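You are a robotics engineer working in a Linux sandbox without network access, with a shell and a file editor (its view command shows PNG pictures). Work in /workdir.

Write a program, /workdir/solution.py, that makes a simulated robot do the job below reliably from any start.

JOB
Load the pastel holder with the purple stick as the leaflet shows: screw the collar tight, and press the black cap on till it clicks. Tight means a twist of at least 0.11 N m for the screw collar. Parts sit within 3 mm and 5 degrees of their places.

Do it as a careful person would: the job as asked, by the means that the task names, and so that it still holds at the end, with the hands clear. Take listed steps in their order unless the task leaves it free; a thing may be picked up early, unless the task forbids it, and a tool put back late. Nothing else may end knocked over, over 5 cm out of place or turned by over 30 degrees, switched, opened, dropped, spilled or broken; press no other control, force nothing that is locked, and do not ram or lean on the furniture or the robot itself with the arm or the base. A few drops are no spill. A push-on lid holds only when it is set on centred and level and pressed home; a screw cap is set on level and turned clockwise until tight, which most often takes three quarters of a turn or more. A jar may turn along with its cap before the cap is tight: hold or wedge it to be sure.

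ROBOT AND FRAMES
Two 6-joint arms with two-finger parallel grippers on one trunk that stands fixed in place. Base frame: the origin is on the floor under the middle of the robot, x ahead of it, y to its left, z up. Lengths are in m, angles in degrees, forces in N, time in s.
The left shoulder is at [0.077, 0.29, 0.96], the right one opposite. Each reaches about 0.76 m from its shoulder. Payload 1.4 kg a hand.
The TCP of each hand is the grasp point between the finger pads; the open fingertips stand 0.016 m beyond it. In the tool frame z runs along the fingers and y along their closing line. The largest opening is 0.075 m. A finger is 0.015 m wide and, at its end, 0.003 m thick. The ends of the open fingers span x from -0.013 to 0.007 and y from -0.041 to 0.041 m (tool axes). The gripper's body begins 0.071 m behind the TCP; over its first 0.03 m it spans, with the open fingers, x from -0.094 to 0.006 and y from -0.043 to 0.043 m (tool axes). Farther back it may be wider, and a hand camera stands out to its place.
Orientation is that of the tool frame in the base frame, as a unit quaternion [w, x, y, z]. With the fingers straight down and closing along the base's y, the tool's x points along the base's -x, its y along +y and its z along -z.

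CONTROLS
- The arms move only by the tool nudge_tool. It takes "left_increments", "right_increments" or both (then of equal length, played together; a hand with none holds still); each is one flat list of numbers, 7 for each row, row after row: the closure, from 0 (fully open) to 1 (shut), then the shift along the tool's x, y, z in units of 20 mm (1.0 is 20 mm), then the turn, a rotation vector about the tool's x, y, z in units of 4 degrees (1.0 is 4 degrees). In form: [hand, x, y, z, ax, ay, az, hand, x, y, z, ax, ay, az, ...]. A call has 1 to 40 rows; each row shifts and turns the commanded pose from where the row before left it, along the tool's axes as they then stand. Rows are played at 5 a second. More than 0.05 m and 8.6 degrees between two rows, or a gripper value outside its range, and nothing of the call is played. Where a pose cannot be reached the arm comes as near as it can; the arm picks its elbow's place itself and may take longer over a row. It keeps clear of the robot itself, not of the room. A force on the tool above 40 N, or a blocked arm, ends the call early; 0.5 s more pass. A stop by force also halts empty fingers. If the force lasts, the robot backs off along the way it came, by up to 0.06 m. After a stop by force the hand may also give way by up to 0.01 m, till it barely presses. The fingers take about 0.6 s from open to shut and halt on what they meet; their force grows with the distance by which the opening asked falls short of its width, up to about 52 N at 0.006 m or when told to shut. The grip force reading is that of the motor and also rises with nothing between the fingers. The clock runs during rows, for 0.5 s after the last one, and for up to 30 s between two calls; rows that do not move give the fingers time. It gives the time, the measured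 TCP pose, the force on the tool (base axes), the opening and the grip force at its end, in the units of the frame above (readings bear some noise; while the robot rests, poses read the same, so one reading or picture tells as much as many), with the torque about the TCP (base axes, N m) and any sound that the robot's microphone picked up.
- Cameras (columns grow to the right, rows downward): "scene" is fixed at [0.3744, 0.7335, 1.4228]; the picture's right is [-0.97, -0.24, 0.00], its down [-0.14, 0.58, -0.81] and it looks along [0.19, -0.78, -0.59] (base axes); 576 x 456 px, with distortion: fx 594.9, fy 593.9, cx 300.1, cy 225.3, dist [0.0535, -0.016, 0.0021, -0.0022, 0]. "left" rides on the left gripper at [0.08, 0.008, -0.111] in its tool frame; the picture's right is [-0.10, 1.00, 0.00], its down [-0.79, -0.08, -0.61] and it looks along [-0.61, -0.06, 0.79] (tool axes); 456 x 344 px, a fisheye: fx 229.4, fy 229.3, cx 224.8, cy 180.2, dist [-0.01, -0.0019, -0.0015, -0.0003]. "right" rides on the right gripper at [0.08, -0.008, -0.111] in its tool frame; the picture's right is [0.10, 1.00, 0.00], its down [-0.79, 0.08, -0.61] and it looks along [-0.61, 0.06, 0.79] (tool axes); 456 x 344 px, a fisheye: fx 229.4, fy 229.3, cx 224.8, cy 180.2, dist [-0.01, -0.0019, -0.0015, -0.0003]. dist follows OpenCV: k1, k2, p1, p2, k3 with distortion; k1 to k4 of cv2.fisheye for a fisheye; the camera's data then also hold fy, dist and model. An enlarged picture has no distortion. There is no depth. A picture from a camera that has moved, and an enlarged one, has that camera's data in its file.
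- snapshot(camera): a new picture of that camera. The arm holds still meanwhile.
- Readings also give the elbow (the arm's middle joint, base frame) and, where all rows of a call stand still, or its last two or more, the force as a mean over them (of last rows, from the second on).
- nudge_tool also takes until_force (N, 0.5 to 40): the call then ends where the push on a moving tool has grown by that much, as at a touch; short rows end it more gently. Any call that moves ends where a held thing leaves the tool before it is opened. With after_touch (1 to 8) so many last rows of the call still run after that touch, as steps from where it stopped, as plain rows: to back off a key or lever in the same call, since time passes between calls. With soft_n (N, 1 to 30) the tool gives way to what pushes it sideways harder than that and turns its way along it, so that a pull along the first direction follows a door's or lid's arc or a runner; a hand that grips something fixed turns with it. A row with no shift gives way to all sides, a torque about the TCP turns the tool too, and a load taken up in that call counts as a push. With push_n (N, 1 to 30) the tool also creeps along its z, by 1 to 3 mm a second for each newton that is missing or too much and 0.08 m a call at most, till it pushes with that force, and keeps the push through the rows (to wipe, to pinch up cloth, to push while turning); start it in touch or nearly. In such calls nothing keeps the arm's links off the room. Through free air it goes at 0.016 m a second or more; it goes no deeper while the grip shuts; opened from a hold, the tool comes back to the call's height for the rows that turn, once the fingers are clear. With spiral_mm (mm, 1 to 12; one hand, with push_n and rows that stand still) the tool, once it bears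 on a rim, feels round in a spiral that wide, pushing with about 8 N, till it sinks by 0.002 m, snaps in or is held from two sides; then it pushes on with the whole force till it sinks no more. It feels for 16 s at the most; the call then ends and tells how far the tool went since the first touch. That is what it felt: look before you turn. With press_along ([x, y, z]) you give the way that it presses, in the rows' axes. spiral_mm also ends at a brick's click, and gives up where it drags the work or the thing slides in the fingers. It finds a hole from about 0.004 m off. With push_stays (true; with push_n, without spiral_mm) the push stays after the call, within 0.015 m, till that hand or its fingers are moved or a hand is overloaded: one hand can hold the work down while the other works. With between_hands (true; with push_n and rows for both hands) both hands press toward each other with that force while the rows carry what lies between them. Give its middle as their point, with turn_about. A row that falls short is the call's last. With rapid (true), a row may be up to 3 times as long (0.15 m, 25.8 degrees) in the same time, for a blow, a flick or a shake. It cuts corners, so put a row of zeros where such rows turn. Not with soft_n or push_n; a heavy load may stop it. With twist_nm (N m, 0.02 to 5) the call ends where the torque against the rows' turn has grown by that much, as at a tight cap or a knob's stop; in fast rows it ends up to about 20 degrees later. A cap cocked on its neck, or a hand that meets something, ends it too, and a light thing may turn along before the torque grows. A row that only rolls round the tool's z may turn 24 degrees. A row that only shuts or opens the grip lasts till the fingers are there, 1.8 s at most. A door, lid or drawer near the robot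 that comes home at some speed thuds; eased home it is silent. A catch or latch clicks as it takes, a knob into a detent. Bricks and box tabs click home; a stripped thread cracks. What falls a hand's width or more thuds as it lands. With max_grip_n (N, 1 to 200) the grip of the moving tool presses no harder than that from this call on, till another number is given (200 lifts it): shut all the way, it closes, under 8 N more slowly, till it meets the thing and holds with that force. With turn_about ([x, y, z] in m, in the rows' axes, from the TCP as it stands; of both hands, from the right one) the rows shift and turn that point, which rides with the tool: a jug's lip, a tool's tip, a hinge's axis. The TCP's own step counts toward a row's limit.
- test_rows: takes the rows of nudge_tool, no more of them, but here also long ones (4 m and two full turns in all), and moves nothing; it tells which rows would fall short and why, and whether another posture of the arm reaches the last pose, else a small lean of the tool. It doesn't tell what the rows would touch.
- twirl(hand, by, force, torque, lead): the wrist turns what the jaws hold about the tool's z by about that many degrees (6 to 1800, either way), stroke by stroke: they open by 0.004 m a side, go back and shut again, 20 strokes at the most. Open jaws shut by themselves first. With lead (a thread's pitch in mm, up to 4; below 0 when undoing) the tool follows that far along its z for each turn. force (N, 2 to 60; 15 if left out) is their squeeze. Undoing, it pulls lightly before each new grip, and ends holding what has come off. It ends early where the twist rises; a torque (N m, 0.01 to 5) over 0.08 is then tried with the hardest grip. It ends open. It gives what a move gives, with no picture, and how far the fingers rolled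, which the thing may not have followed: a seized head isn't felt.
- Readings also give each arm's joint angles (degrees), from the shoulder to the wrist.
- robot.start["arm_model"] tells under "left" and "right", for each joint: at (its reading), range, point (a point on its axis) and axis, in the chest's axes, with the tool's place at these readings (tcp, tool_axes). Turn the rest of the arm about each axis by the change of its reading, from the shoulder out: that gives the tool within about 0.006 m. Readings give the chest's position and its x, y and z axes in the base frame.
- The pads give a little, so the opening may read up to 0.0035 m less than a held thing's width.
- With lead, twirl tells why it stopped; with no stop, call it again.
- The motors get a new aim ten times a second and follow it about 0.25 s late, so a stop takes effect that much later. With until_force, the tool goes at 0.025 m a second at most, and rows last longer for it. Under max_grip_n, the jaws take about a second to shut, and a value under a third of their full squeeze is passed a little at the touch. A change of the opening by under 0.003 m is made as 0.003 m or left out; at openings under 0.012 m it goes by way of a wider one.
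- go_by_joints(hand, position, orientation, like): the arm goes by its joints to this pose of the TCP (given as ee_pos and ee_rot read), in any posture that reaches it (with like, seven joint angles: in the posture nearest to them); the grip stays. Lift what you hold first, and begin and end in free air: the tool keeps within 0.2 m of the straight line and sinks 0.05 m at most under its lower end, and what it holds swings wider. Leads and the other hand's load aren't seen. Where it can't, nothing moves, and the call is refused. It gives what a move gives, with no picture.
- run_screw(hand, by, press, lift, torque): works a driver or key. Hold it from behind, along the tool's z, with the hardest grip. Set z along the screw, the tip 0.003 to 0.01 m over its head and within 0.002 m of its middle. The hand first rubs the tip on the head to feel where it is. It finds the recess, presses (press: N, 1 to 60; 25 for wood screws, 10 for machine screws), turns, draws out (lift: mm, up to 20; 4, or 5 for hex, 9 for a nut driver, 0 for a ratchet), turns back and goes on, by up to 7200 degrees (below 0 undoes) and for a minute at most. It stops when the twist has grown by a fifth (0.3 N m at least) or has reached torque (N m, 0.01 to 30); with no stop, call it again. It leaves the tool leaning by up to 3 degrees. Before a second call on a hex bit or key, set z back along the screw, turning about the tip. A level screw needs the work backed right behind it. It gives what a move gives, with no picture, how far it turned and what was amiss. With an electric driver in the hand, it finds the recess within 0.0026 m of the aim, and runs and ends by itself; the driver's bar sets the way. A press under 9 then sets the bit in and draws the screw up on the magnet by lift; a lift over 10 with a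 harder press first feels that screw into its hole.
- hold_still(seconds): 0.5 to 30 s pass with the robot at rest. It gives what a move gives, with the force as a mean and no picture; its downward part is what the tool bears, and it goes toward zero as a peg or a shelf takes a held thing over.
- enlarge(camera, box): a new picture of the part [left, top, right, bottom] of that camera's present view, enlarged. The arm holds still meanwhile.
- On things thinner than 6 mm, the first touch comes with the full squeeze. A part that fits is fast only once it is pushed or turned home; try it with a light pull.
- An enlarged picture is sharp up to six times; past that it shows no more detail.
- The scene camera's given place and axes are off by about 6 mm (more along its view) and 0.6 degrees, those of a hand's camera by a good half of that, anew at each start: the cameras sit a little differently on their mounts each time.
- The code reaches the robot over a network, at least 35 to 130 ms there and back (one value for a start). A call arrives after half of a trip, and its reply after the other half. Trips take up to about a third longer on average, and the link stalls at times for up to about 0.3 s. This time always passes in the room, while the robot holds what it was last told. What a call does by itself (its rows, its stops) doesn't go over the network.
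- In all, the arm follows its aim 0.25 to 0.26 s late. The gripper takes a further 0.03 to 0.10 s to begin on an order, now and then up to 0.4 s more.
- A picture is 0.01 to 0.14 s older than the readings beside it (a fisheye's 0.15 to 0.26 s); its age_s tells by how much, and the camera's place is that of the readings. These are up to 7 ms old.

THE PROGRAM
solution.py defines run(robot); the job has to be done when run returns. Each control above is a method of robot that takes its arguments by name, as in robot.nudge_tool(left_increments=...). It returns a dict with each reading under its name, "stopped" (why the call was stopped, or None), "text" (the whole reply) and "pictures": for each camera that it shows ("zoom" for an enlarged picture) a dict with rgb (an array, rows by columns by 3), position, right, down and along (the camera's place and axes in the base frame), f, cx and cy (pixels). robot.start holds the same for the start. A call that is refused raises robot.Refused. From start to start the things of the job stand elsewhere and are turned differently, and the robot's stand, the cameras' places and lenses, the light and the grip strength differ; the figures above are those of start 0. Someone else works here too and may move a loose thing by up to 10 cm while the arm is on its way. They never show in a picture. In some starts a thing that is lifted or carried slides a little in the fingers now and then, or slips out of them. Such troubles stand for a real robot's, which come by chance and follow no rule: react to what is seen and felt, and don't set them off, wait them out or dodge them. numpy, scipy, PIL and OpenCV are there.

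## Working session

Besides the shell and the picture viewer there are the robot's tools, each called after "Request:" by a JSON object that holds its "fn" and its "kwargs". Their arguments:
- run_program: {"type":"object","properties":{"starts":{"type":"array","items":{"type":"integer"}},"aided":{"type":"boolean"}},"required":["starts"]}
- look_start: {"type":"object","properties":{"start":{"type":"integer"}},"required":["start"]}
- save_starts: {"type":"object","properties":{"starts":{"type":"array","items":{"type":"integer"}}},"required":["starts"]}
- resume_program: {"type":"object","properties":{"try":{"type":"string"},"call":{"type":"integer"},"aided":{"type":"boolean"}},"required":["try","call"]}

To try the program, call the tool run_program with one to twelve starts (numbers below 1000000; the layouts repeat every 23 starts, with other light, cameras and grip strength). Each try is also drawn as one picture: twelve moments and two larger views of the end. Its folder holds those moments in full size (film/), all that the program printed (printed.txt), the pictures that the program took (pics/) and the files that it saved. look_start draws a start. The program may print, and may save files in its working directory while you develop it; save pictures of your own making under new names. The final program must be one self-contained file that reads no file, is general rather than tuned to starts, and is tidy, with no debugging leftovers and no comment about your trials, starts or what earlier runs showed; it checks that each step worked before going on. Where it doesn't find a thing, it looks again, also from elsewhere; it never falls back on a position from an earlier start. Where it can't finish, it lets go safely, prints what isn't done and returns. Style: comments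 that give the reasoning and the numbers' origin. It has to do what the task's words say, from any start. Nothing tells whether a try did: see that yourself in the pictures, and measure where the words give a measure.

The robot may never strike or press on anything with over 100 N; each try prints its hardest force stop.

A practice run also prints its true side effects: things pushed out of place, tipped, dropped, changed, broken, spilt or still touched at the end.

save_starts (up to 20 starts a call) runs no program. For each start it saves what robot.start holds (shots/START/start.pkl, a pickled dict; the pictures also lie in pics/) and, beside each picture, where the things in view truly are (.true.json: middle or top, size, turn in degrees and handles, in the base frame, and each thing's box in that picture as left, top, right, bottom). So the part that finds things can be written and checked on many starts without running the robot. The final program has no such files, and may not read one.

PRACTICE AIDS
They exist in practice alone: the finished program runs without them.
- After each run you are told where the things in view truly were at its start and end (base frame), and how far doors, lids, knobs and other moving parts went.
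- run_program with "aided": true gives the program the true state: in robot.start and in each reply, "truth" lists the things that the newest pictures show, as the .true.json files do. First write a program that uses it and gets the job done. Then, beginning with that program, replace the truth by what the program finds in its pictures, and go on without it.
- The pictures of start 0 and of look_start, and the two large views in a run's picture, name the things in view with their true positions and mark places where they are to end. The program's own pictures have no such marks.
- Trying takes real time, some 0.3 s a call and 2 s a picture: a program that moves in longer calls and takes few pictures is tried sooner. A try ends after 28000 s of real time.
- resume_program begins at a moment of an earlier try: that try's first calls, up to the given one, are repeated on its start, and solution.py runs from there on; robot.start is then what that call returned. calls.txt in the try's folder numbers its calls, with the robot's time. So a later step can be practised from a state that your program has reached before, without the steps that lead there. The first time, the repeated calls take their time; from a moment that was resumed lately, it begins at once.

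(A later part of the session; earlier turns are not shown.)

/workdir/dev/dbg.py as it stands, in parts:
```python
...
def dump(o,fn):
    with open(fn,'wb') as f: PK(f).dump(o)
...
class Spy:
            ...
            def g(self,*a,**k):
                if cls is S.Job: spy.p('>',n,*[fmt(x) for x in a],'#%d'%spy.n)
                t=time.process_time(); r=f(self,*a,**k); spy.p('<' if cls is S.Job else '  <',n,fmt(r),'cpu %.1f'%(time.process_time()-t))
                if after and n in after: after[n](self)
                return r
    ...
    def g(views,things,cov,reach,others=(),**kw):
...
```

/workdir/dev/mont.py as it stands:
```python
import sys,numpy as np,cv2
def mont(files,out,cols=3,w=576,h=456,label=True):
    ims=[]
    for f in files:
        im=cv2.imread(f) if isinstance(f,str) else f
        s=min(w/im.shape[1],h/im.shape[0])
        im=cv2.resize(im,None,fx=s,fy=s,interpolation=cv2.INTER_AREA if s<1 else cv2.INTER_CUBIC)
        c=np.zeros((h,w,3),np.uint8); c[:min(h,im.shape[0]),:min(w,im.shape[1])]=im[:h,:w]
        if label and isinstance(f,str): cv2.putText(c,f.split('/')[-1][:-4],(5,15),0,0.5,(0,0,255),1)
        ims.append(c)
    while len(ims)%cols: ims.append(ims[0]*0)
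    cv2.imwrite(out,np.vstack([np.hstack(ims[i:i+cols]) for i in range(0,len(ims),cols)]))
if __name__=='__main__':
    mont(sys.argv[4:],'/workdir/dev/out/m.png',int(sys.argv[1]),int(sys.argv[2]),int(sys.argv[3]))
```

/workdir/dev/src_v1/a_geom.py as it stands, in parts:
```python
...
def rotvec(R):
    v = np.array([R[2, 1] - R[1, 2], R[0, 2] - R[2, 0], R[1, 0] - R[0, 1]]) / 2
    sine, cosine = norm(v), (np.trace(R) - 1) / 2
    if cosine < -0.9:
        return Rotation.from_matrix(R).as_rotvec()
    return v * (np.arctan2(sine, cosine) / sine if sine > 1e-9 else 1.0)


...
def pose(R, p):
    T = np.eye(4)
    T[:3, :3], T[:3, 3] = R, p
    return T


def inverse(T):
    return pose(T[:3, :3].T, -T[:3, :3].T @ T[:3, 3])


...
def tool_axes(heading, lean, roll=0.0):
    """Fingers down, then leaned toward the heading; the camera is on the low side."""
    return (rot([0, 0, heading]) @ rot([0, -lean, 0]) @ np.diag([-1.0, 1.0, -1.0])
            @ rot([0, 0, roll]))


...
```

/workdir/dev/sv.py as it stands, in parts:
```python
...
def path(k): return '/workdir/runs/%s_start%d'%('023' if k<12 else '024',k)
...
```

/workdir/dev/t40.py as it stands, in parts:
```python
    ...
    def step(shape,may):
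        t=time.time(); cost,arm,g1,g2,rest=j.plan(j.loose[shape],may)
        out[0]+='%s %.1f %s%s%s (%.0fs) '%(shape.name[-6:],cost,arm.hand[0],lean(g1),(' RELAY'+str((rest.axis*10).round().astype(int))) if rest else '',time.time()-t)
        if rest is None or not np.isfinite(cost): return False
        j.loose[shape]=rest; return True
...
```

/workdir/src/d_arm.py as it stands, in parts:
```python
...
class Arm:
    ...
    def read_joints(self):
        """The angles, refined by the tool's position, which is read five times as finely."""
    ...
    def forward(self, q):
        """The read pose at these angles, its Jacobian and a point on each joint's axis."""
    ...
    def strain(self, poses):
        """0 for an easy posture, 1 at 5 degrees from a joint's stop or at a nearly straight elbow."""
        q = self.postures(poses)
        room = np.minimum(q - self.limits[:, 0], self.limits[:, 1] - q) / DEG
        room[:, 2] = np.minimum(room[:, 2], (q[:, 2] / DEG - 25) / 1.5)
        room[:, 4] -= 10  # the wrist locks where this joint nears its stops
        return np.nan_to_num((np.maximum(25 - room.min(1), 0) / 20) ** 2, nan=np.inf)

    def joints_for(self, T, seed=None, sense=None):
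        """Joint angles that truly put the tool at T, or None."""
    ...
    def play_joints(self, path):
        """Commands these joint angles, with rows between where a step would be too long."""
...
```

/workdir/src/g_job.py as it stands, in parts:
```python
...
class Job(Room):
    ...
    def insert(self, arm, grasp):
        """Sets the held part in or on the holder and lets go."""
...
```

Request:
{"fn": "run_program", "kwargs": {"starts": [0,1,3,4,5,6,8,9,12,16,18,21], "aided": true}}

```text
start 0: the program ran to its end; ended at 135 s after 87 calls; force stops 0; side effects: none; picture: runs/030_start0/film.png
truly, at the start (base frame, m): collet middle [0.523, 0.067, 0.762], turned -34.0 degrees; purple pastel stick middle [0.651, 0.21, 0.775], turned -68.0 degrees; screw collar middle [0.517, -0.136, 0.76], turned -56.0 degrees; holder cap middle [0.482, -0.055, 0.762], turned -81.0 degrees; orange pastel stick middle [0.587, 0.175, 0.775], turned -90.0 degrees; holder barrel middle [0.617, 0.1, 0.8], turned -90.0 degrees; loading board middle [0.587, 0.1, 0.76], turned -90.0 degrees; teal pastel stick middle [0.587, 0.275, 0.775], turned -90.0 degrees
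truly, at the end (base frame, m): collet middle [0.523, 0.067, 0.762], turned -34.0 degrees; purple pastel stick middle [0.651, 0.21, 0.775], turned -68.0 degrees; screw collar middle [0.517, -0.136, 0.76], turned -56.0 degrees; holder cap middle [0.482, -0.055, 0.762], turned -81.0 degrees; orange pastel stick middle [0.587, 0.175, 0.775], turned -90.0 degrees; teal pastel stick middle [0.587, 0.275, 0.775], turned -90.0 degrees; holder barrel middle [0.617, 0.1, 0.8], turned -90.0 degrees; loading board middle [0.587, 0.1, 0.76], turned -90.0 degrees
no hand can take the collet where it is
no hand can take the collet where it is
no hand can take the collet where it is
no hand can take the collet where it is
no hand can take the collet where it is
no hand can take the collet where it is
Not done: putting the collet in, putting the purple stick in, setting the collar on, screwing the collar tight, setting

start 1: the program ran to its end; ended at 867 s after 537 calls; force stops 0; side effects: none; picture: runs/030_start1/film.png
truly, at the start (base frame, m): collet middle [0.39, -0.039, 0.762], turned 70.0 degrees; purple pastel stick middle [0.488, 0.288, 0.775], turned 94.0 degrees; screw collar middle [0.344, 0.058, 0.763], turned 62.0 degrees; holder cap middle [0.42, -0.149, 0.754], turned -132.0 degrees; orange pastel stick middle [0.437, 0.175, 0.775], turned -90.0 degrees; holder barrel middle [0.467, 0.1, 0.8], turned -90.0 degrees; teal pastel stick middle [0.437, 0.275, 0.775], turned -90.0 degrees; loading board middle [0.437, 0.1, 0.76], turned -90.0 degrees; red duster middle [0.419, -0.603, 0.754], its own corners [[0.502, -0.542, 0.741], [0.498, -0.656, 0.741], [0.428, -0.717, 0.741], [0.298, -0.573, 0.741]], 42% lying open; orange duster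 middle [0.599, -0.439, 0.755], its own corners [[0.618, -0.413, 0.741], [0.629, -0.497, 0.741], [0.558, -0.39, 0.741], [0.543, -0.328, 0.741]], 35% lying open
truly, at the end (base frame, m): purple pastel stick middle [0.466, 0.101, 0.867], turned 161.0 degrees; screw collar middle [0.467, 0.101, 0.861], turned 173.0 degrees; holder cap middle [0.42, -0.149, 0.754], turned -132.0 degrees; teal pastel stick middle [0.437, 0.275, 0.775], turned -90.0 degrees; orange pastel stick middle [0.437, 0.175, 0.775], turned -90.0 degrees; holder barrel middle [0.467, 0.101, 0.8], turned 10.0 degrees; loading board middle [0.437, 0.1, 0.76], turned -90.0 degrees
a move was refused: it found no way there; nothing moved
the cap is no longer where it was
a move was refused: it found no way there; nothing moved
the cap is no longer where it was
a move was refused: it found no way there; nothing moved
the cap is no longer where it was
a move was refused: it found no way there; nothing moved
the cap is no longer where it was
a move was refused: it found no way there; nothing moved
the cap is no longer where it was
a move was refused: it found no way there; nothing moved
the cap is no longer where it was
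Not done: setting the cap on, pressing the cap home

start 3: the program ran to its end; ended at 153 s after 108 calls; force stops 0; side effects: none; picture: runs/030_start3/film.png
truly, at the start (base frame, m): collet middle [0.475, -0.028, 0.762], turned -131.0 degrees; purple pastel stick middle [0.391, 0.175, 0.775], turned 81.0 degrees; screw collar middle [0.483, -0.09, 0.763], turned 124.0 degrees; holder cap middle [0.567, -0.114, 0.762], turned -97.0 degrees; orange pastel stick middle [0.487, 0.125, 0.775], turned -90.0 degrees; holder barrel middle [0.517, 0.05, 0.8], turned -90.0 degrees; loading board middle [0.487, 0.05, 0.76], turned -90.0 degrees; teal pastel stick middle [0.487, 0.225, 0.775], turned -90.0 degrees
truly, at the end (base frame, m): collet middle [0.475, -0.028, 0.762], turned -131.0 degrees; purple pastel stick middle [0.391, 0.175, 0.775], turned 81.0 degrees; screw collar middle [0.523, -0.121, 0.763], turned 122.0 degrees; holder cap middle [0.567, -0.114, 0.762], turned 173.0 degrees; teal pastel stick middle [0.487, 0.225, 0.775], turned -90.0 degrees; loading board middle [0.487, 0.05, 0.76], turned -90.0 degrees; yellow painting shirt middle [0.472, 0.685, 0.764], its own corners (two of the hem, then the upper outer ends) [[0.447, 0.712, 0.741], [0.434, 0.664, 0.742], [0.496, 0.594, 0.741], [0.377, 0.763, 0.743]], the middle of its top edge [0.474, 0.726, 0.741], 25% lying open; holder barrel middle [0.517, 0.05, 0.8], turned -90.0 degrees
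workdir/dev/dbg.py", line 41, in show
    s.p('   TRUE',*['%s %s y%d t%d |'%(n.split()[-1],np.array(t['centre'])*1e3,t['yaw'],t['tilt']) for n,t in s.truth.items() if any(k in n for k in names)])
                                                                               ~^^^^^^^
KeyError: 'yaw'

start 4: the program ran to its end; ended at 1338 s after 780 calls; force stops 0; side effects: none; picture: runs/030_start4/film.png
truly, at the start (base frame, m): collet middle [0.467, 0.023, 0.762], turned 132.0 degrees; purple pastel stick middle [0.437, 0.2, 0.775], turned -143.0 degrees; screw collar middle [0.624, -0.03, 0.756], turned -91.0 degrees; holder cap middle [0.393, -0.01, 0.762], turned 42.0 degrees; orange pastel stick middle [0.487, 0.125, 0.775], turned -90.0 degrees; teal pastel stick middle [0.487, 0.225, 0.775], turned -90.0 degrees; holder barrel middle [0.517, 0.05, 0.8], turned -90.0 degrees; loading board middle [0.487, 0.05, 0.76], turned -90.0 degrees; red duster middle [0.469, -0.653, 0.754], its own corners [[0.552, -0.592, 0.741], [0.548, -0.706, 0.741], [0.478, -0.767, 0.741], [0.348, -0.623, 0.741]], 42% lying open
truly, at the end (base frame, m): purple pastel stick middle [0.517, 0.051, 0.867], turned -63.0 degrees; screw collar middle [0.517, 0.05, 0.861], turned 79.0 degrees; holder cap middle [0.393, -0.007, 0.762], turned 96.0 degrees; teal pastel stick middle [0.488, 0.225, 0.775], turned -90.0 degrees; orange pastel stick middle [0.488, 0.125, 0.775], turned -90.0 degrees; holder barrel middle [0.517, 0.05, 0.8], turned 13.0 degrees; loading board middle [0.488, 0.05, 0.76], turned -90.0 degrees
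the collet is no longer where it was
the right arm was stopped: stopped in row 7 (right hand): the held thing left the tool; the commanded pose is 
the collar is no longer where it was
the cap is no longer where it was
the cap is no longer where it was
the cap is no longer where it was
the cap is no longer where it was
the cap is no longer where it was
the cap is no longer where it was
Not done: setting the cap on, pressing the cap home

start 5: the program ran to its end; ended at 670 s after 382 calls; force stops 0; side effects: none; picture: runs/030_start5/film.png
truly, at the start (base frame, m): collet middle [0.406, -0.128, 0.762], turned -86.0 degrees; purple pastel stick middle [0.537, 0.09, 0.775], turned -108.0 degrees; screw collar middle [0.538, -0.064, 0.763], turned 100.0 degrees; holder cap middle [0.439, -0.082, 0.762], turned 34.0 degrees; holder barrel middle [0.517, 0.0, 0.8], turned -90.0 degrees; orange pastel stick middle [0.487, 0.075, 0.775], turned -90.0 degrees; loading board middle [0.487, 0.0, 0.76], turned -90.0 degrees; teal pastel stick middle [0.487, 0.175, 0.775], turned -90.0 degrees
truly, at the end (base frame, m): screw collar middle [0.517, 0.0, 0.861], turned 170.0 degrees; holder cap middle [0.517, 0.0, 0.887], turned -175.0 degrees; teal pastel stick middle [0.488, 0.175, 0.775], turned -90.0 degrees; orange pastel stick middle [0.488, 0.075, 0.775], turned -90.0 degrees; holder barrel middle [0.517, 0.0, 0.8], turned 8.0 degrees; loading board middle [0.488, 0.0, 0.76], turned -90.0 degrees
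a move was refused: it found no way there; nothing moved

start 6: the program ran to its end; ended at 1074 s after 623 calls; force stops 0; side effects: none; picture: runs/030_start6/film.png
truly, at the start (base frame, m): collet middle [0.448, -0.153, 0.762], turned 146.0 degrees; purple pastel stick middle [0.5, 0.043, 0.775], turned -117.0 degrees; screw collar middle [0.525, -0.157, 0.763], turned -28.0 degrees; holder cap middle [0.495, -0.27, 0.762], turned -163.0 degrees; holder barrel middle [0.567, -0.1, 0.8], turned -90.0 degrees; teal pastel stick middle [0.537, 0.075, 0.775], turned -90.0 degrees; orange pastel stick middle [0.537, -0.025, 0.775], turned -90.0 degrees; loading board middle [0.537, -0.1, 0.76], turned -90.0 degrees
truly, at the end (base frame, m): purple pastel stick middle [0.568, -0.101, 0.867], turned 48.0 degrees; screw collar middle [0.568, -0.1, 0.861], turned 121.0 degrees; holder cap middle [0.449, -0.278, 0.762], turned -89.0 degrees; holder barrel middle [0.568, -0.1, 0.8], turned 77.0 degrees; teal pastel stick middle [0.538, 0.075, 0.775], turned -90.0 degrees; loading board middle [0.538, -0.1, 0.76], turned -90.0 degrees; orange pastel stick middle [0.538, -0.025, 0.775], turned -90.0 degrees
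no second view of the holder can be had
the cap is no longer where it was
the cap is no longer where it was
the cap is no longer where it was
the cap is no longer where it was
the cap is no longer where it was
Not done: setting the cap on, pressing the cap home

start 8: the program ran to its end; ended at 512 s after 346 calls; force stops 0; side effects: none; picture: runs/030_start8/film.png
truly, at the start (base frame, m): collet middle [0.399, -0.147, 0.75], turned 90.0 degrees; purple pastel stick middle [0.468, 0.147, 0.775], turned 60.0 degrees; screw collar middle [0.439, -0.037, 0.763], turned 8.0 degrees; holder cap middle [0.51, -0.123, 0.762], turned -27.0 degrees; orange pastel stick middle [0.537, 0.075, 0.775], turned -90.0 degrees; holder barrel middle [0.567, 0.0, 0.8], turned -90.0 degrees; teal pastel stick middle [0.537, 0.175, 0.775], turned -90.0 degrees; loading board middle [0.537, 0.0, 0.76], turned -90.0 degrees
truly, at the end (base frame, m): collet middle [0.567, 0.0, 0.851], turned -164.0 degrees; purple pastel stick middle [0.468, 0.147, 0.775], turned 60.0 degrees; screw collar middle [0.439, -0.037, 0.763], turned 8.0 degrees; holder cap middle [0.512, -0.121, 0.762], turned 60.0 degrees; teal pastel stick middle [0.537, 0.175, 0.775], turned -90.0 degrees; orange pastel stick middle [0.537, 0.075, 0.775], turned -90.0 degrees; holder barrel middle [0.567, 0.0, 0.8], turned -90.0 degrees; loading board middle [0.537, 0.0, 0.76], turned -90.0 degrees
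a move was refused: it found no way there; nothing moved
a move was refused: it found no way there; nothing moved
the purple stick is no longer where it was
the purple stick is no longer where it was
the purple stick is no longer where it was
the purple stick is no longer where it was
the purple stick is no longer where it was
the purple stick is no longer where it was
Not done: putting the purple stick in, setting the collar on, screwing the collar tight, setting the cap on, pressing th

start 9: the program ran to its end; ended at 695 s after 390 calls; force stops 0; side effects: none; picture: runs/030_start9/film.png
truly, at the start (base frame, m): collet middle [0.462, -0.195, 0.75], turned 1.0 degrees; purple pastel stick middle [0.421, 0.173, 0.775], turned 16.0 degrees; screw collar middle [0.394, -0.042, 0.763], turned 3.0 degrees; holder cap middle [0.573, -0.134, 0.762], turned -43.0 degrees; orange pastel stick middle [0.487, 0.125, 0.775], turned -90.0 degrees; holder barrel middle [0.517, 0.05, 0.8], turned -90.0 degrees; loading board middle [0.487, 0.05, 0.76], turned -90.0 degrees; teal pastel stick middle [0.487, 0.225, 0.775], turned -90.0 degrees
truly, at the end (base frame, m): screw collar middle [0.517, 0.05, 0.861], turned 141.0 degrees; holder cap middle [0.517, 0.05, 0.887], turned 154.0 degrees; teal pastel stick middle [0.488, 0.225, 0.775], turned -90.0 degrees; orange pastel stick middle [0.488, 0.125, 0.775], turned -90.0 degrees; holder barrel middle [0.517, 0.05, 0.8], turned 29.0 degrees; loading board middle [0.488, 0.05, 0.76], turned -90.0 degrees

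start 12: the program ran to its end; ended at 804 s after 475 calls; force stops 0; side effects: none; picture: runs/030_start12/film.png
truly, at the start (base frame, m): collet middle [0.583, 0.004, 0.762], turned -36.0 degrees; purple pastel stick middle [0.444, 0.212, 0.775], turned 69.0 degrees; screw collar middle [0.388, -0.079, 0.763], turned 125.0 degrees; holder cap middle [0.434, 0.018, 0.762], turned -133.0 degrees; teal pastel stick middle [0.487, 0.225, 0.775], turned -90.0 degrees; orange pastel stick middle [0.487, 0.125, 0.775], turned -90.0 degrees; holder barrel middle [0.517, 0.05, 0.8], turned -90.0 degrees; loading board middle [0.487, 0.05, 0.76], turned -90.0 degrees
truly, at the end (base frame, m): screw collar middle [0.518, 0.051, 0.861], turned -117.0 degrees; holder cap middle [0.518, 0.051, 0.887], turned 134.0 degrees; teal pastel stick middle [0.487, 0.225, 0.775], turned -90.0 degrees; orange pastel stick middle [0.487, 0.125, 0.775], turned -90.0 degrees; holder barrel middle [0.518, 0.051, 0.8], turned 11.0 degrees; loading board middle [0.487, 0.05, 0.76], turned -90.0 degrees
the right arm was stopped: stopped in row 7 (right hand): the held thing left the tool; the commanded pose is

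start 16: the program ran to its end; ended at 1261 s after 725 calls; force stops 0; side effects: none; picture: runs/030_start16/film.png
truly, at the start (base frame, m): collet middle [0.512, -0.093, 0.762], turned -23.0 degrees; purple pastel stick middle [0.467, 0.202, 0.775], turned -96.0 degrees; screw collar middle [0.369, -0.134, 0.76], turned -141.0 degrees; holder cap middle [0.522, 0.099, 0.762], turned 100.0 degrees; orange pastel stick middle [0.437, 0.175, 0.775], turned -90.0 degrees; holder barrel middle [0.467, 0.1, 0.8], turned -90.0 degrees; teal pastel stick middle [0.437, 0.275, 0.775], turned -90.0 degrees; loading board middle [0.437, 0.1, 0.76], turned -90.0 degrees; red duster middle [0.419, -0.603, 0.754], its own corners [[0.502, -0.542, 0.741], [0.498, -0.656, 0.741], [0.428, -0.717, 0.741], [0.298, -0.573, 0.741]], 42% lying open; orange duster middle [0.599, -0.439, 0.755], its own corners [[0.618, -0.413, 0.741], [0.629, -0.497, 0.741], [0.558, -0.39, 0.741], [0.543, -0.328, 0.741]], 35% lying open
truly, at the end (base frame, m): purple pastel stick middle [0.468, 0.101, 0.867], turned 153.0 degrees; screw collar middle [0.468, 0.1, 0.861], turned 140.0 degrees; holder cap middle [0.348, 0.079, 0.766], turned -75.0 degrees; orange pastel stick middle [0.439, 0.175, 0.775], turned -90.0 degrees; teal pastel stick middle [0.439, 0.275, 0.775], turned -90.0 degrees; holder barrel middle [0.468, 0.1, 0.8], turned 122.0 degrees; loading board middle [0.438, 0.1, 0.76], turned -90.0 degrees
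the cap is no longer where it was
the cap is no longer where it was
the cap is not seen as it should be in the fingers
the cap is no longer where it was
the cap is no longer where it was
the cap is no longer where it was
Not done: setting the cap on, pressing the cap home

start 18: the program ran to its end; ended at 767 s after 448 calls; force stops 0; side effects: none; picture: runs/030_start18/film.png
truly, at the start (base frame, m): collet middle [0.466, -0.212, 0.762], turned 32.0 degrees; purple pastel stick middle [0.463, 0.063, 0.775], turned -141.0 degrees; screw collar middle [0.525, -0.223, 0.763], turned 85.0 degrees; holder cap middle [0.517, -0.087, 0.762], turned 100.0 degrees; orange pastel stick middle [0.537, 0.025, 0.775], turned -90.0 degrees; teal pastel stick middle [0.537, 0.125, 0.775], turned -90.0 degrees; holder barrel middle [0.567, -0.05, 0.8], turned -90.0 degrees; loading board middle [0.537, -0.05, 0.76], turned -90.0 degrees
truly, at the end (base frame, m): purple pastel stick middle [0.568, -0.05, 0.867], turned -48.0 degrees; screw collar middle [0.568, -0.05, 0.861], turned -147.0 degrees; holder cap middle [0.568, -0.05, 0.887], turned -140.0 degrees; teal pastel stick middle [0.538, 0.125, 0.775], turned -90.0 degrees; orange pastel stick middle [0.538, 0.025, 0.775], turned -90.0 degrees; holder barrel middle [0.568, -0.05, 0.8], turned 18.0 degrees; loading board middle [0.538, -0.05, 0.76], turned -90.0 degrees

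start 21: the program ran to its end; ended at 1005 s after 649 calls; force stops 0; side effects: none; picture: runs/030_start21/film.png
truly, at the start (base frame, m): collet middle [0.553, -0.121, 0.762], turned -45.0 degrees; purple pastel stick middle [0.508, 0.164, 0.775], turned 144.0 degrees; screw collar middle [0.522, -0.21, 0.763], turned 84.0 degrees; holder cap middle [0.407, -0.103, 0.754], turned 143.0 degrees; teal pastel stick middle [0.537, 0.175, 0.775], turned -90.0 degrees; orange pastel stick middle [0.537, 0.075, 0.775], turned -90.0 degrees; holder barrel middle [0.567, 0.0, 0.8], turned -90.0 degrees; loading board middle [0.537, 0.0, 0.76], turned -90.0 degrees
truly, at the end (base frame, m): screw collar middle [0.567, -0.001, 0.861], turned -65.0 degrees; holder cap middle [0.567, -0.001, 0.887], turned 136.0 degrees; teal pastel stick middle [0.537, 0.175, 0.775], turned -90.0 degrees; orange pastel stick middle [0.537, 0.075, 0.775], turned -90.0 degrees; holder barrel middle [0.567, -0.001, 0.8], turned 100.0 degrees; loading board middle [0.537, 0.0, 0.76], turned -90.0 degrees
a move was refused: it found no way there; nothing moved
the cap does not go on
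```

```bash
cd /workdir; for k in 1 4 6 8 16; do echo "== $k"; grep -B3 "PRINT.*no longer" runs/030_start$k/log.txt | grep "REFIT\|> confirm" | cut -c1-130 | head -8; done; grep -n "plan\|LOOSE\|vote\|REC" runs/030_start0/log.txt | head -20 | cut -c1-220
```

```text
== 1
> confirm left cap[ 410.2 -163.8  753.5][-97.4  22.6  -0.1] #311
  REFIT 26 cap[ 411.7 -164.7  753.5][-97.6  21.6  -0.1] (14.9221, 0.4250)
> confirm left cap[ 410.4 -164.   753.5][-97.4  22.8  -0.1] #353
  REFIT 28 cap[ 411.3 -164.7  753.5][-97.5  22.1  -0. ] (-10.5430, 0.2975)
> confirm left cap[ 413.3 -166.9  753.5][-97.3  23.   -0. ] #397
  REFIT 31 cap[ 404.6 -159.6  753.5][-96.8  25.2   0. ] (-10.6738, 0.2966)
> confirm left cap[ 410.8 -164.5  753.5][-97.4  22.8  -0.1] #439
  REFIT 33 cap[ 411.5 -165.2  753.5][-97.4  22.5  -0. ] (-17.4566, 0.2605)
== 4
> confirm right collet[457.   30.8 762. ][  0.1  -0.1 100. ] #74
  REFIT 6 collet[459.6  28.9 762. ][ -0.   0. 100.] (-37.0426, 0.1383)
> confirm right collar[ 386.  -126.   764.9][100.    0.6   0.1] #329
  REFIT 28 collar[ 386. -126.  765.][100.    0.2  -0. ] (22.3090, 0.4478)
> confirm right cap[382.4  -2.8 761.9][99.9  4.3  0.2] #537
  REFIT 38 cap[382.5   1.5 761.9][99.9  4.   0.1] (8.7336, 0.3943)
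> confirm right cap[382.2   1.5 761.9][99.9  3.8  0.1] #584
  REFIT 41 cap[382.    1.4 761.9][99.9  3.2  0. ] (16.8057, 0.4353)
== 6
> confirm right cap[ 462.2 -290.4  761.9][-100.    -0.1   -0. ] #449
  REFIT 34 cap[ 462.7 -290.4  761.9][-100.    -0.5   -0. ] (9.7557, 0.3988)
> confirm right cap[ 462.3 -289.9  761.8][-100.    -0.4   -0.1] #490
  REFIT 36 cap[ 462.8 -290.   761.9][-100.    -0.6   -0. ] (16.3890, 0.4319)
> confirm right cap[ 462.2 -290.2  761.9][-100.    -0.1   -0.1] #531
  REFIT 38 cap[ 462.6 -290.   761.9][-100.    -0.6    0. ] (16.2878, 0.4314)
> confirm right cap[ 462.3 -290.2  761.8][-100.    -0.3   -0.1] #572
  REFIT 40 cap[ 462.7 -290.   761.9][-100.    -0.6   -0. ] (18.2452, 0.4412)
== 8
> confirm left stick[478.8 147.8 775.5][ -0.1  -0.2 100. ] #121
  REFIT 14 stick[495.2 141.3 775.5][ -0.1  -0.1 100. ] (28.6900, 0.5564)
> confirm left stick[480.3 147.6 775.5][ -0.1  -0.2 100. ] #164
  REFIT 17 stick[494.7 142.  775.5][ -0.1  -0.2 100. ] (28.0825, 0.5520)
> confirm left stick[480.4 147.8 775.5][ -0.1  -0.2 100. ] #207
  REFIT 20 stick[496.  141.9 775.5][ -0.1  -0.1 100. ] (21.1708, 0.5023)
> confirm left stick[481.3 147.3 775.5][ -0.1  -0.2 100. ] #250
  REFIT 23 stick[494.5 142.1 775.5][ -0.1  -0.2 100. ] (30.7659, 0.5713)
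== 16
> confirm left cap[351.  -18.8 761.9][-100.    -0.8   -0.1] #445
  REFIT 32 cap[350.6 -19.8 761.9][-100.    -1.1   -0. ] (4.5121, 0.3727)
> confirm left cap[352.9 -18.2 761.9][-100.    -1.    -0.1] #488
  REFIT 34 cap[351.6 -18.8 761.9][-100.    -1.4   -0.1] (2.5356, 0.3627)
> confirm left cap[346.   95.2 765.9][ -0.1  -0.1 100. ] #635
  REFIT 67 cap[345.6  95.9 766. ][ -0.   -0.1 100. ] (8.6620, 0.3976)
> confirm left cap[346.5  96.1 766. ][ -0.1  -0.1 100. ] #676
  REFIT 69 cap[346.1  96.5 766. ][ -0.1  -0.1 100. ] (16.5122, 0.4412)
37:  REC 1 (165.3249, 0.9447, stick[660.7 215.1 774. ][  -0.3    0.3 -100. ])
38:  vote inf
40:   LOOSE (stick[659.4 215.6 775.5][  0.   -0.1 100. ]) []
50:  REC 2 (106.7990, 0.6632, cap[490.  -49.2 760.1][ -7.4 -99.7   0.1])
51:  vote 4.3
53:   LOOSE (stick[659.4 215.6 775.5][  0.   -0.1 100. ], cap[489.2 -49.5 761.8][ -7.6 -99.7   0. ]) []
61:  REC 3 (222.7301, 0.7910, collar[ 524.1 -129.6  759. ][ -0.5 -28.2  96. ])
62:  vote inf
64:   LOOSE (stick[659.4 215.6 775.5][  0.   -0.1 100. ], cap[489.2 -49.5 761.8][ -7.6 -99.7   0. ], collar[ 524.1 -129.6  759. ][ -0.5 -28.2  96. ]) []
74:  REC 4 (25.4775, 0.5054, collet[794.5 333.9 747.1][16.7 98.6 -0.3])
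75:  vote -1.9
77:   LOOSE (stick[659.4 215.6 775.5][  0.   -0.1 100. ], cap[489.2 -49.5 761.8][ -7.6 -99.7   0. ], collar[ 524.1 -129.6  759. ][ -0.5 -28.2  96. ], collet[793.3 334.4 749.8][-16.8 -98.6   0. ]) []
82:> plan stick[659.4 215.6 775.5][  0.   -0.1 100. ] #64
83:< plan (0.0175, left, T[-5.6  1.  21.7] z[ 69.6 -12.3 -70.7] x[-69.6  12.3 -70.7], T[-5.3  1.9 21.7] z[ 66.4 -24.2 -70.7] x[-66.4  24.2 -70.7], None) cpu 0.7
84:> plan collar[ 524.1 -129.6  759. ][ -0.5 -28.2  96. ] #64
85:< plan (0.2855, left, T[-2.4  6.5  2. ] z[ 29.6 -81.4 -50. ] x[-17.1  47.  -86.6], T[-6.5  2.4  2. ] z[ 81.4 -29.6 -50. ] x[-47.   17.1 -86.6], None) cpu 1.6
86:> plan cap[489.2 -49.5 761.8][ -7.6 -99.7   0. ] #64
87:< plan (0.8958, left, T[-2.7  7.5  2. ] z[ 34.2 -94.   -0. ] x[  -0.    0. -100.], T[-5.1  6.1  2. ] z[ 64.3 -76.6  -0. ] x[  -0.    0. -100.], None) cpu 1.8
94:> plan collet[793.3 334.4 749.8][-16.8 -98.6   0. ] True #65
95:< plan (inf, left, T[5.7 0.  2.3] z[-70.7   0.   70.7] x[70.7  0.  70.7], T[5.7 0.  2.3] z[-70.7   0.   70.7] x[70.7  0.  70.7], None) cpu 1.6
```

```bash
cd /workdir/runs; python ../dev/mont.py 4 350 350 030_start1/ref026.jpg 030_start1/ref028.jpg 030_start1/ref031.jpg 030_start4/ref006.jpg 030_start4/ref028.jpg 030_start4/ref038.jpg 030_start6/ref034.jpg 030_start8/ref014.jpg 030_start8/ref013.jpg 030_start16/ref032.jpg 030_start16/ref067.jpg 030_start0/rec004.jpg; sed -n 1,36p 030_start0/log.txt | grep -v "   #" | cut -c1-200;  sed -n 65,81p 030_start0/log.txt | cut -c1-200
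```

```text
CHECKPOINT find_collet call 1
> search 0.3600 #1
  < calibrate_mount 90 cpu 0.0
  < calibrate 128 cpu 0.0
  < calibrate 91 cpu 0.0
  < calibrate 70 cpu 0.0
  < calibrate_mount 91 cpu 0.0
  < calibrate 117 cpu 0.0
  < calibrate 110 cpu 0.0
  < calibrate 57 cpu 0.0
  < calibrate 141 cpu 0.0
> inspect (purple stick) [657. 214. 760.] #28
  < calibrate 56 cpu 0.0
  < calibrate 80 cpu 0.0
> inspect (collet) [774. 325. 760.] #54
   #55 t85 r [ 263.5 -221.  1009.2] F [-1.2  0.1  0.3] M [0.0, 0.02, 0.04] op 75/0  
   #56 t86 r go_by_joints [ 263.5 -220.9 1009.1] F [-0.4 -1.2 -0.6] M [0.02, 0.0, 0.05] op 75/0  
   #57 t91 l [674.9 273.5 879.9] F [-0.4  0.8 -1. ] M [0.0, 0.08, 0.0] op 75/0  
   #58 t92 l go_by_joints [675.6 273.9 880.3] F [ 1.2 -0.5 -0.1] M [-0.01, 0.06, -0.01] op 75/0  
  < calibrate 35 cpu 0.0
   #61 t94 l [669.5 346.3 873.2] F [ 3.  -0.4 -0.5] M [0.03, 0.06, 0.01] op 75/0  
   #62 t95 l go_by_joints [669.5 346.  873.2] F [ 1.6 -0.1 -0.7] M [0.03, 0.06, 0.03] op 75/0  
  < calibrate 54 cpu 0.0
  REC 4 (25.4775, 0.5054, collet[794.5 333.9 747.1][16.7 98.6 -0.3])
  vote -1.9
< inspect None cpu 1.6
   LOOSE (stick[659.4 215.6 775.5][  0.   -0.1 100. ], cap[489.2 -49.5 761.8][ -7.6 -99.7   0. ], collar[ 524.1 -129.6  759. ][ -0.5 -28.2  96. ], collet[793.3 334.4 749.8][-16.8 -98.6   0. ]) []
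< search None cpu 11.4
   TRUE collet [523.  67. 762.] y-34 t0 | stick [651. 210. 775.] y-68 t0 | collar [ 517. -136.  760.] y-56 t16 | cap [482. -55. 762.] y-81 t90 | barrel [617. 100. 800.] y-90 t0 | board [587. 100. 760.
CHECKPOINT make_room call 64
> make_room #64
```

View /workdir/dev/out/m.png

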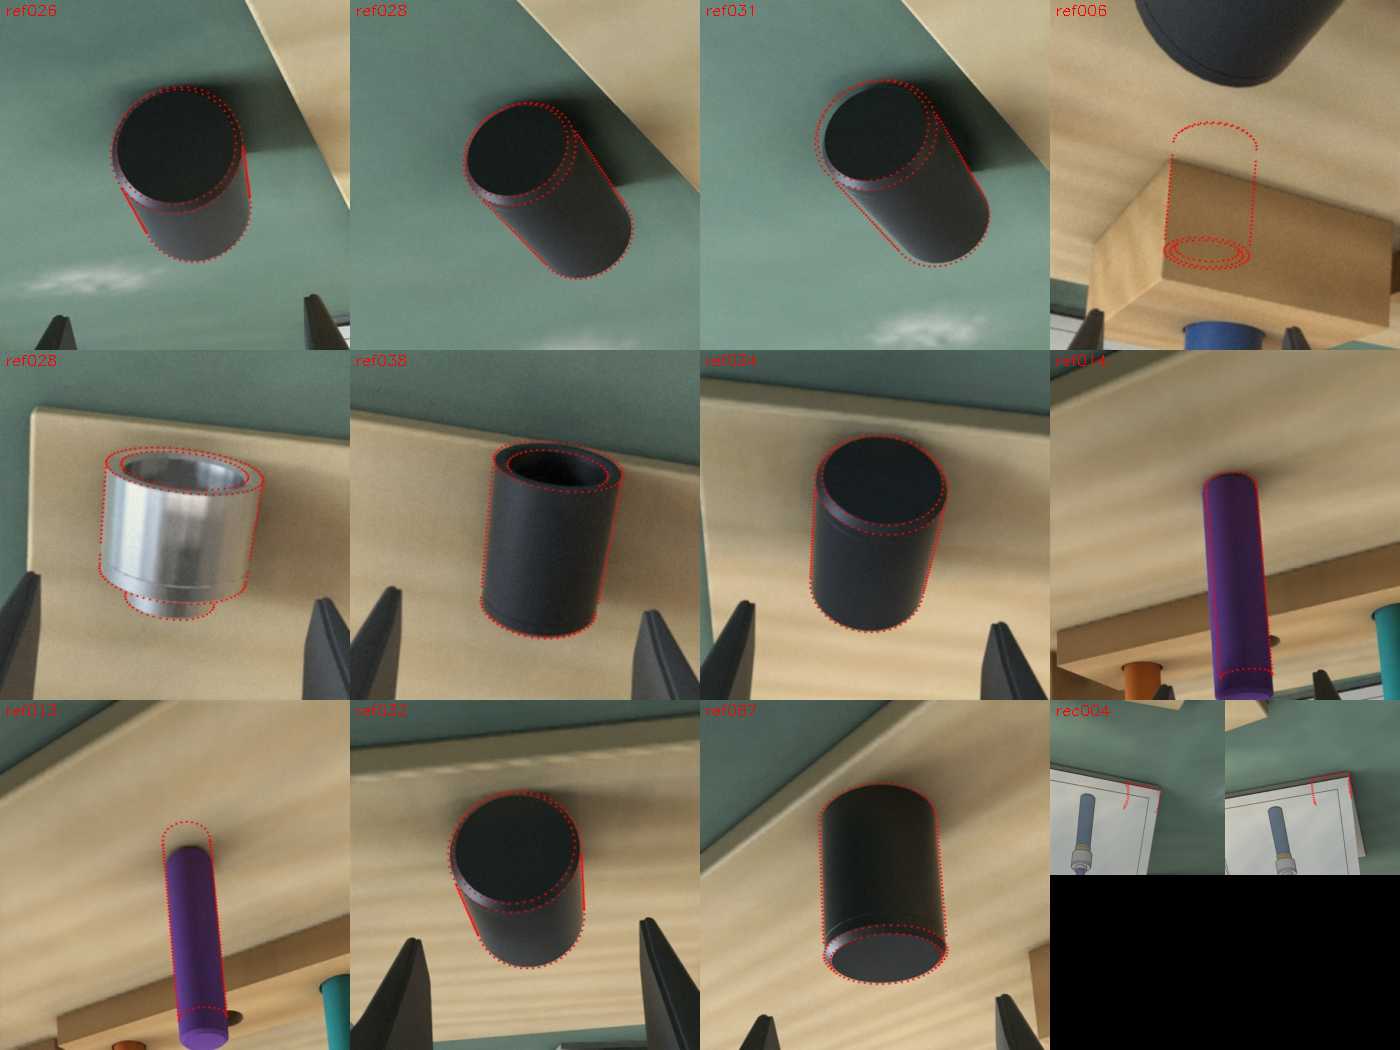

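```bash
cd /workdir/runs; grep -h "  REC" 030*/log.txt | sed 's/\[.*//' | awk '{print $3,$4,$5}' | sort -t'(' -k2 -n | tr '\n' ';' | cut -c1-3000; echo; sed -n '/fit purple/,$p' 030_start8/log.txt | head -22 | cut -c1-200; grep -h "calibrate " 030_start8/log.txt | head -24 | awk '{printf $3" "}'
```

```text
(-127.7527, 0.0764, collar;(-126.4156, 0.0027, collar;(-104.9629, 0.1178, collar;(-89.9594, 0.1602, collar;(-87.8500, 0.0000, collet;(-69.0419, 0.2043, collar;(-53.1594, 0.1768, collet;(-47.9650, 0.2432, collar;(25.4775, 0.5054, collet;(47.5535, 0.4843, collet;(57.1073, 0.4778, collar;(61.8492, 0.5272, collet;(62.5327, 0.5261, collet;(68.7054, 0.5188, cap;(69.6322, 0.5211, cap;(70.2323, 0.7317, cap;(72.5213, 0.5286, cap;(73.0125, 0.5206, collar;(73.2887, 0.6036, collet;(77.8277, 0.5626, cap;(82.5694, 0.5886, collet;(84.5371, 0.5434, collar;(84.6841, 0.5789, cap;(86.4742, 0.5625, cap;(86.6272, 0.5780, cap;(88.2728, 0.6022, collet;(89.7806, 0.5554, collar;(90.4287, 0.6106, collet;(90.5917, 0.5968, collet;(92.3884, 0.5649, collar;(97.4735, 0.5968, cap;(98.6112, 0.6194, cap;(100.1081, 0.6243, cap;(100.1355, 0.6010, cap;(101.6017, 0.6246, cap;(104.7771, 0.6371, cap;(106.7990, 0.6632, cap;(107.9771, 0.6458, cap;(112.3402, 0.6578, cap;(114.3743, 0.6713, collet;(114.8518, 0.6629, cap;(117.8791, 0.6868, cap;(119.1640, 0.6695, cap;(120.3557, 0.6958, collet;(124.5994, 0.7091, collet;(125.6479, 0.6665, cap;(128.4726, 0.6935, cap;(133.5334, 0.6192, collar;(133.8488, 0.7069, cap;(134.5779, 0.7177, cap;(136.6697, 0.6866, cap;(136.7886, 0.8885, stick;(137.5552, 0.7397, collet;(141.3125, 0.7549, cap;(141.9584, 0.7023, cap;(142.0190, 0.7380, cap;(146.9303, 0.7686, cap;(147.5028, 0.6963, cap;(148.6766, 0.7444, cap;(149.2583, 0.7231, cap;(149.6099, 0.8373, collet;(153.2166, 0.8933, stick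;(156.0260, 0.7672, cap;(156.2937, 0.9062, stick;(157.1854, 0.9094, stick;(158.4025, 0.7713, cap;(158.7431, 0.7479, cap;(159.4613, 0.9135, stick;(160.0910, 0.9157, stick;(161.2350, 0.9197, stick;(162.5496, 0.9244, stick;(162.5996, 0.9246, stick;(162.8242, 0.9254, stick;(163.0988, 0.9263, stick;(163.1644, 0.9266, stick;(163.9943, 0.9295, stick;(164.4752, 0.9312, stick;(164.7264, 0.9321, stick;(165.3249, 0.9447, stick;(165.6341, 0.6846, collar;(165.7856, 0.6803, collar;(166.5398, 0.9534, stick;(179.8433, 0.7126, collar;(187.3879, 0.7255, collar;(200.6924, 0.7596, collar;(201.3547, 0.7568, collar;(205.1992, 0.7662, collar;(222.7301, 0.7910, collar;(232.0725, 0.8068, collar;

> fit purple stick #113
> track_board #113
  < board_shift T[-0.1 -0.4  0. ] z[  0.   0. 100.] x[100.    0.1   0. ] cpu 0.0
< track_board None cpu 0.0
> plan stick[473.  149.3 775.5][ -0.1  -0.1 100. ] True #114
< plan (0.0175, left, T[-5.3  1.9 21.7] z[ 66.4 -24.2 -70.7] x[-66.4  24.2 -70.7], T[-4.9  2.8 21.7] z[ 61.2 -35.4 -70.7] x[-61.2  35.4 -70.7], None) cpu 2.4
> take left stick[473.  149.3 775.5][ -0.1  -0.1 100. ] T[-5.3  1.9 21.7] z[ 66.4 -24.2 -70.7] x[-66.4  24.2 -70.7] #114
   #115 t171 r [542.1  13.8 917. ] F [0.7 1.3 0.4] M [0.06, 0.02, 0.02] op 36/0  {'right hand out of reach, approached as far as the arm can': 'row 1 (row 1: the arm would meet the other arm; short by
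   #116 t173 r go_by_joints [ 280.6 -217.3 1013.1] F [1.2 1.5 0.3] M [-0.02, -0.06, 0.03] op 36/0  
   #117 t177 l [478.5 153.8 899.8] F [-0.2  0.1 -0.2] M [0.03, 0.0, -0.04] op 32/0  
   #118 t178 l go_by_joints [454.4 151.8 842.9] F [-0.1  0.5  1. ] M [0.01, -0.07, -0.06] op 32/0  
  < calibrate 119 cpu 0.0
> confirm left stick[473.  149.3 775.5][ -0.1  -0.1 100. ] #119
  REFIT 13 stick[478.8 147.8 775.5][ -0.1  -0.2 100. ] (41.9241, 0.6516)
< confirm stick[478.8 147.8 775.5][ -0.1  -0.2 100. ] cpu 0.1
   #121 t180 l [453.5 151.5 814.6] F [-0.1  0.9 -0.7] M [0.01, -0.01, 0.0] op 32/0  
> confirm left stick[478.8 147.8 775.5][ -0.1  -0.2 100. ] #121
  REFIT 14 stick[495.2 141.3 775.5][ -0.1  -0.1 100. ] (28.6900, 0.5564)
< confirm stick[495.2 141.3 775.5][ -0.1  -0.1 100. ] cpu 0.1
PRINT the purple stick is no longer where it was
> recover #122
   #123 t182 l [453.6 151.6 814.6] F [-0.   0.3 -0.3] M [0.01, -0.03, -0.03] op 32/0  
147 112 79 137 111 86 153 100 111 78 106 117 76 110 123 85 115 57 26 119 148 113 76 139 
```

```bash
cd /workdir/runs; for k in 1 5 8 21; do grep -B2 -m1 "found no way" 030_start$k/log.txt | cut -c1-200; done; grep -B12 "no second view" 030_start6/log.txt | cut -c1-200;  grep -h -A3 "held thing left" 030_start12/log.txt | cut -c1-400
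```

```text
   #309 t541 r go_by_joints [ 283.3 -196.  1009.6] F [-0.1  0.4  0.3] M [-0.02, -0.03, 0.01] op 75/0  
   #310 t545 l [ 386.1 -146.2  815.4] F [-2.5  3.  -0.4] M [0.04, 0.06, -0.04] op 45/0  {'left hand out of reach, approached as far as the arm can': 'row 13 (row 13: the arm would meet the other arm; 
PRINT a move was refused: it found no way there; nothing moved
   #52 t74 r go_by_joints [ 272.7 -212.5 1012.4] F [-1.2 -0.5  0.3] M [0.01, 0.02, 0.0] op 75/0  
   #53 t81 l [423.2 -77.1 866.5] F [-3.3  6.  -0.6] M [0.06, 0.07, -0.07] op 75/0  {'left hand out of reach, approached as far as the arm can': 'row 20 (row 20: the arm would meet the other arm; short
PRINT a move was refused: it found no way there; nothing moved
  < calibrate 115 cpu 0.0
   #80 t132 l [553.5 140.  978.1] F [-0.4 -0.6  1.5] M [0.04, 0.05, 0.02] op 75/0  {'left hand out of reach, approached as far as the arm can': 'row 32 (row 32: the arm would meet the other arm; short
PRINT a move was refused: it found no way there; nothing moved
   #322 t547 r go_by_joints [ 267.9 -204.3 1011.4] F [-1.4  1.7  0.5] M [0.04, 0.01, 0.01] op 75/0  
   #323 t551 l [ 397.7 -109.6  815.8] F [-2.3  2.7  0. ] M [-0.05, 0.01, 0.01] op 46/0  
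PRINT a move was refused: it found no way there; nothing moved
   #383 t704 r [ 498.5 -272.2  777. ] F [-0.  -0.1 -0. ] M [0.03, -0.01, 0.01] op 46/0  
  < miss 0.0005 cpu 0.0
   #384 t706 r [ 494.  -272.7  767.3] F [-2.2  0.1  0.5] M [-0.02, 0.0, 0.01] op 46/0  
   #385 t707 r [ 494.2 -272.6  767.8] F [-0.1  0.3  0.2] M [0.01, 0.03, -0.04] op 46/0  
  < sink -0.0008 cpu 0.0
   #386 t711 r [ 494.3 -272.8  767.7] F [ 0.1 -0.1  0.2] M [0.01, -0.02, 0.02] op 26/17  
   #387 t713 r [ 494.  -272.9  806.5] F [ 1.3 -0.1 -0.4] M [0.04, -0.01, -0.02] op 26/17  
< take None cpu 0.4
> insert right T[-4.8  5.7  5.1] z[ 59.4 -70.8 -38.3] x[ 24.6 -29.3  92.4] #387
   #388 t721 r [563.2 -97.9 937. ] F [-3.3 -4.6  0.4] M [0.07, -0.01, 0.0] op 26/17  
   #389 t722 r go_by_joints [563.3 -97.6 937.6] F [-2.2 -2.8 -0.4] M [0.07, 0.02, 0.02] op 26/17  
  < calibrate 73 cpu 0.0
PRINT no second view of the holder can be had
   #101 t159 r [587.1   0.6 803.6] F [0.7 0.1 0.1] M [0.02, -0.01, 0.0] op 0/45 STOP stopped in row 7 (right hand): the held thing left the tool; the commanded pose is now the measured one 
PRINT the right arm was stopped: stopped in row 7 (right hand): the held thing left the tool; the commanded pose is now the measured one
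> recover #101
   #102 t160 l [ 278.2  195.6 1012.3] F [ 0.7 -0.1  0.1] M [-0.01, -0.03, 0.03] op 75/0  
   #103 t162 r [587.1   0.6 803.6] F [ 0.2  0.2 -0.2] M [0.01, 0.01, -0.02] op 0/45  
```

```bash
cd /workdir/runs; grep -H "out of reach" 030*/log.txt 025*/log.txt | sed 's/F \[.*op [0-9]*\/[0-9]*//' | cut -c1-420 | sed 's/hand out of reach, approached as far as the arm can//; s/\/log.txt:  //' | awk '!s[substr($0,1,12) substr($0,60,40)]++' | head -50
```

```text
030_start1 #310 t545 l [ 386.1 -146.2  815.4]   {'left ': 'row 13 (row 13: the arm would meet the other arm; short by 0.005 m and 1.0 degrees)'}
030_start1 #313 t546 l [ 387.8 -147.9  817.4]   {'left ': 'row 1 (row 1: the arm would meet the other arm; short by 0.006 m and 2.0 degrees)'}
030_start1 #352 t606 l [406.6 -84.4 853.3]   {'left ': 'row 14 (row 14: the arm would meet the other arm; short by 0.019 m and 2.0 degrees)'}
030_start1 #357 t612 l [ 470.6  126.4 1040.2]   {'left ': 'row 6 (row 6: joint 4 at its end (1 is at the shoulder); short by 0.021 m and 2.0 degrees)'}
030_start1 #401 t677 l [ 393.1  217.4 1065.5]   {'left ': 'row 12 (row 12: joint 4 at its end (1 is at the shoulder); short by 0.022 m and 2.0 degrees)'}
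030_start1 #438 t733 l [411.  -85.5 871.7]   {'left ': 'row 22 (row 22: the arm would meet the other arm; short by 0.008 m and 0.0 degrees)'}
030_start1 #443 t739 l [ 487.3   65.4 1090. ]   {'left ': 'row 3 (row 3: joint 4 at its end (1 is at the shoulder); short by 0.033 m and 2.0 degrees)'}
030_start1 #485 t800 l [ 429.7  177.  1058.3]   {'left ': 'row 8 (row 8: joint 4 at its end (1 is at the shoulder); short by 0.011 m and 1.0 degrees)'}
030_start1 #522 t856 l [410.1 -84.  872.1]   {'left ': 'row 21 (row 21: the arm would meet the other arm; short by 0.009 m and 1.0 degrees)'}
030_start1 #527 t862 l [ 488.    65.2 1108.5]   {'left ': 'row 2 (row 2: joint 4 at its end (1 is at the shoulder); short by 0.005 m and 0.0 degrees)'}
030_start12 #393 t688 l [434.2 -24.5 927.5]   {'left ': 'row 22 (row 22: the arm would meet the other arm; short by 0.008 m and 5.0 degrees)'}
030_start16 #215 t340 l [ 370.4 -127.6  795.2]   {'left ': 'row 4 (row 4: the arm would meet the other arm; short by 0.004 m and 0.0 degrees)'}
030_start21 #338 t572 l [ 395.  -111.3  780.4]   {'left ': 'row 3 (row 3: the arm would meet the other arm; short by 0.007 m and 0.0 degrees)'}
030_start21 #339 t575 l [ 396.9 -113.8  786.6]   {'left ': 'row 1 (row 1: the arm would meet the other arm; short by 0.014 m and 3.0 degrees)'}
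030_start5 #53 t81 l [423.2 -77.1 866.5]   {'left ': 'row 20 (row 20: the arm would meet the other arm; short by 0.018 m and 3.0 degrees)'}
030_start8 #80 t132 l [553.5 140.  978.1]   {'left ': 'row 32 (row 32: the arm would meet the other arm; short by 0.004 m and 0.0 degrees)'}
030_start8 #110 t168 l [ 516.4  145.2 1056.5]   {'left ': 'row 7 (row 7: the arm would meet the other arm; short by 0.004 m and 2.0 degrees)'}
030_start8 #115 t171 r [542.1  13.8 917. ]   {'right ': 'row 1 (row 1: the arm would meet the other arm; short by 0.023 m and 7.0 degrees)'}
```

```bash
cd /workdir
cat > solution.py <<'E'
import sys,re; sys.path.insert(0,'/workdir/dev')
from dbg import *
def run(robot):
    spy=Spy(robot); spy.quiet=True; g=Rig(spy); rng=np.random.default_rng(2); L,R=g.arms['left'],g.arms['right']; out=[]
    def go(a,T):
        q=a.joints_for(T); a.play_joints(list(np.linspace(a.read_joints(),q,14)[1:])+[q])
    go(L,pose(tool_axes(0.3,10*DEG),L.base+[.2,.07,.09]))
    for n,(p,h,l) in enumerate([((.27,-.21,1.01),.4,10),((.47,-.05,.98),30,40),((.5,0,.98),50,82),((.5,-.05,.98),50,-10)]):
        go(R,pose(tool_axes(h*DEG,l*DEG),np.array(p)))
        for i in range(45):
            while True:
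                T=pose(tool_axes(rng.uniform(-100,0)*DEG,rng.uniform(0,85)*DEG),np.array(p)+rng.uniform([-.1,-.1,-.2],[.1,.12,.05]))
                q=L.joints_for(T)
                if q is not None and L.strain(T[None])[0]<1: break
            q0=L.read_joints(); path=[q0+(q-q0)*s for s in np.r_[np.linspace(0,.5,9)[1:],np.linspace(.5,1,33)[1:]]]
            rows=[]; c=L.command
            for k in path:
                T=L.forward(k)[0]; step=inverse(c)@T; rows+=[0,*(step[:3,3]/.02),*(rotvec(step[:3,:3])/(4*DEG))]; c=T
            r=robot.test_rows(left_increments=[float(v) for v in rows])
            if i<4 and n<2: spy.p({k:v for k,v in r.items() if k!='truth'})
            out.append((R.read_joints(),path,r['text']))
    dump((g.arms,out),'guard.pkl')
E
```

```text
(no output)
```

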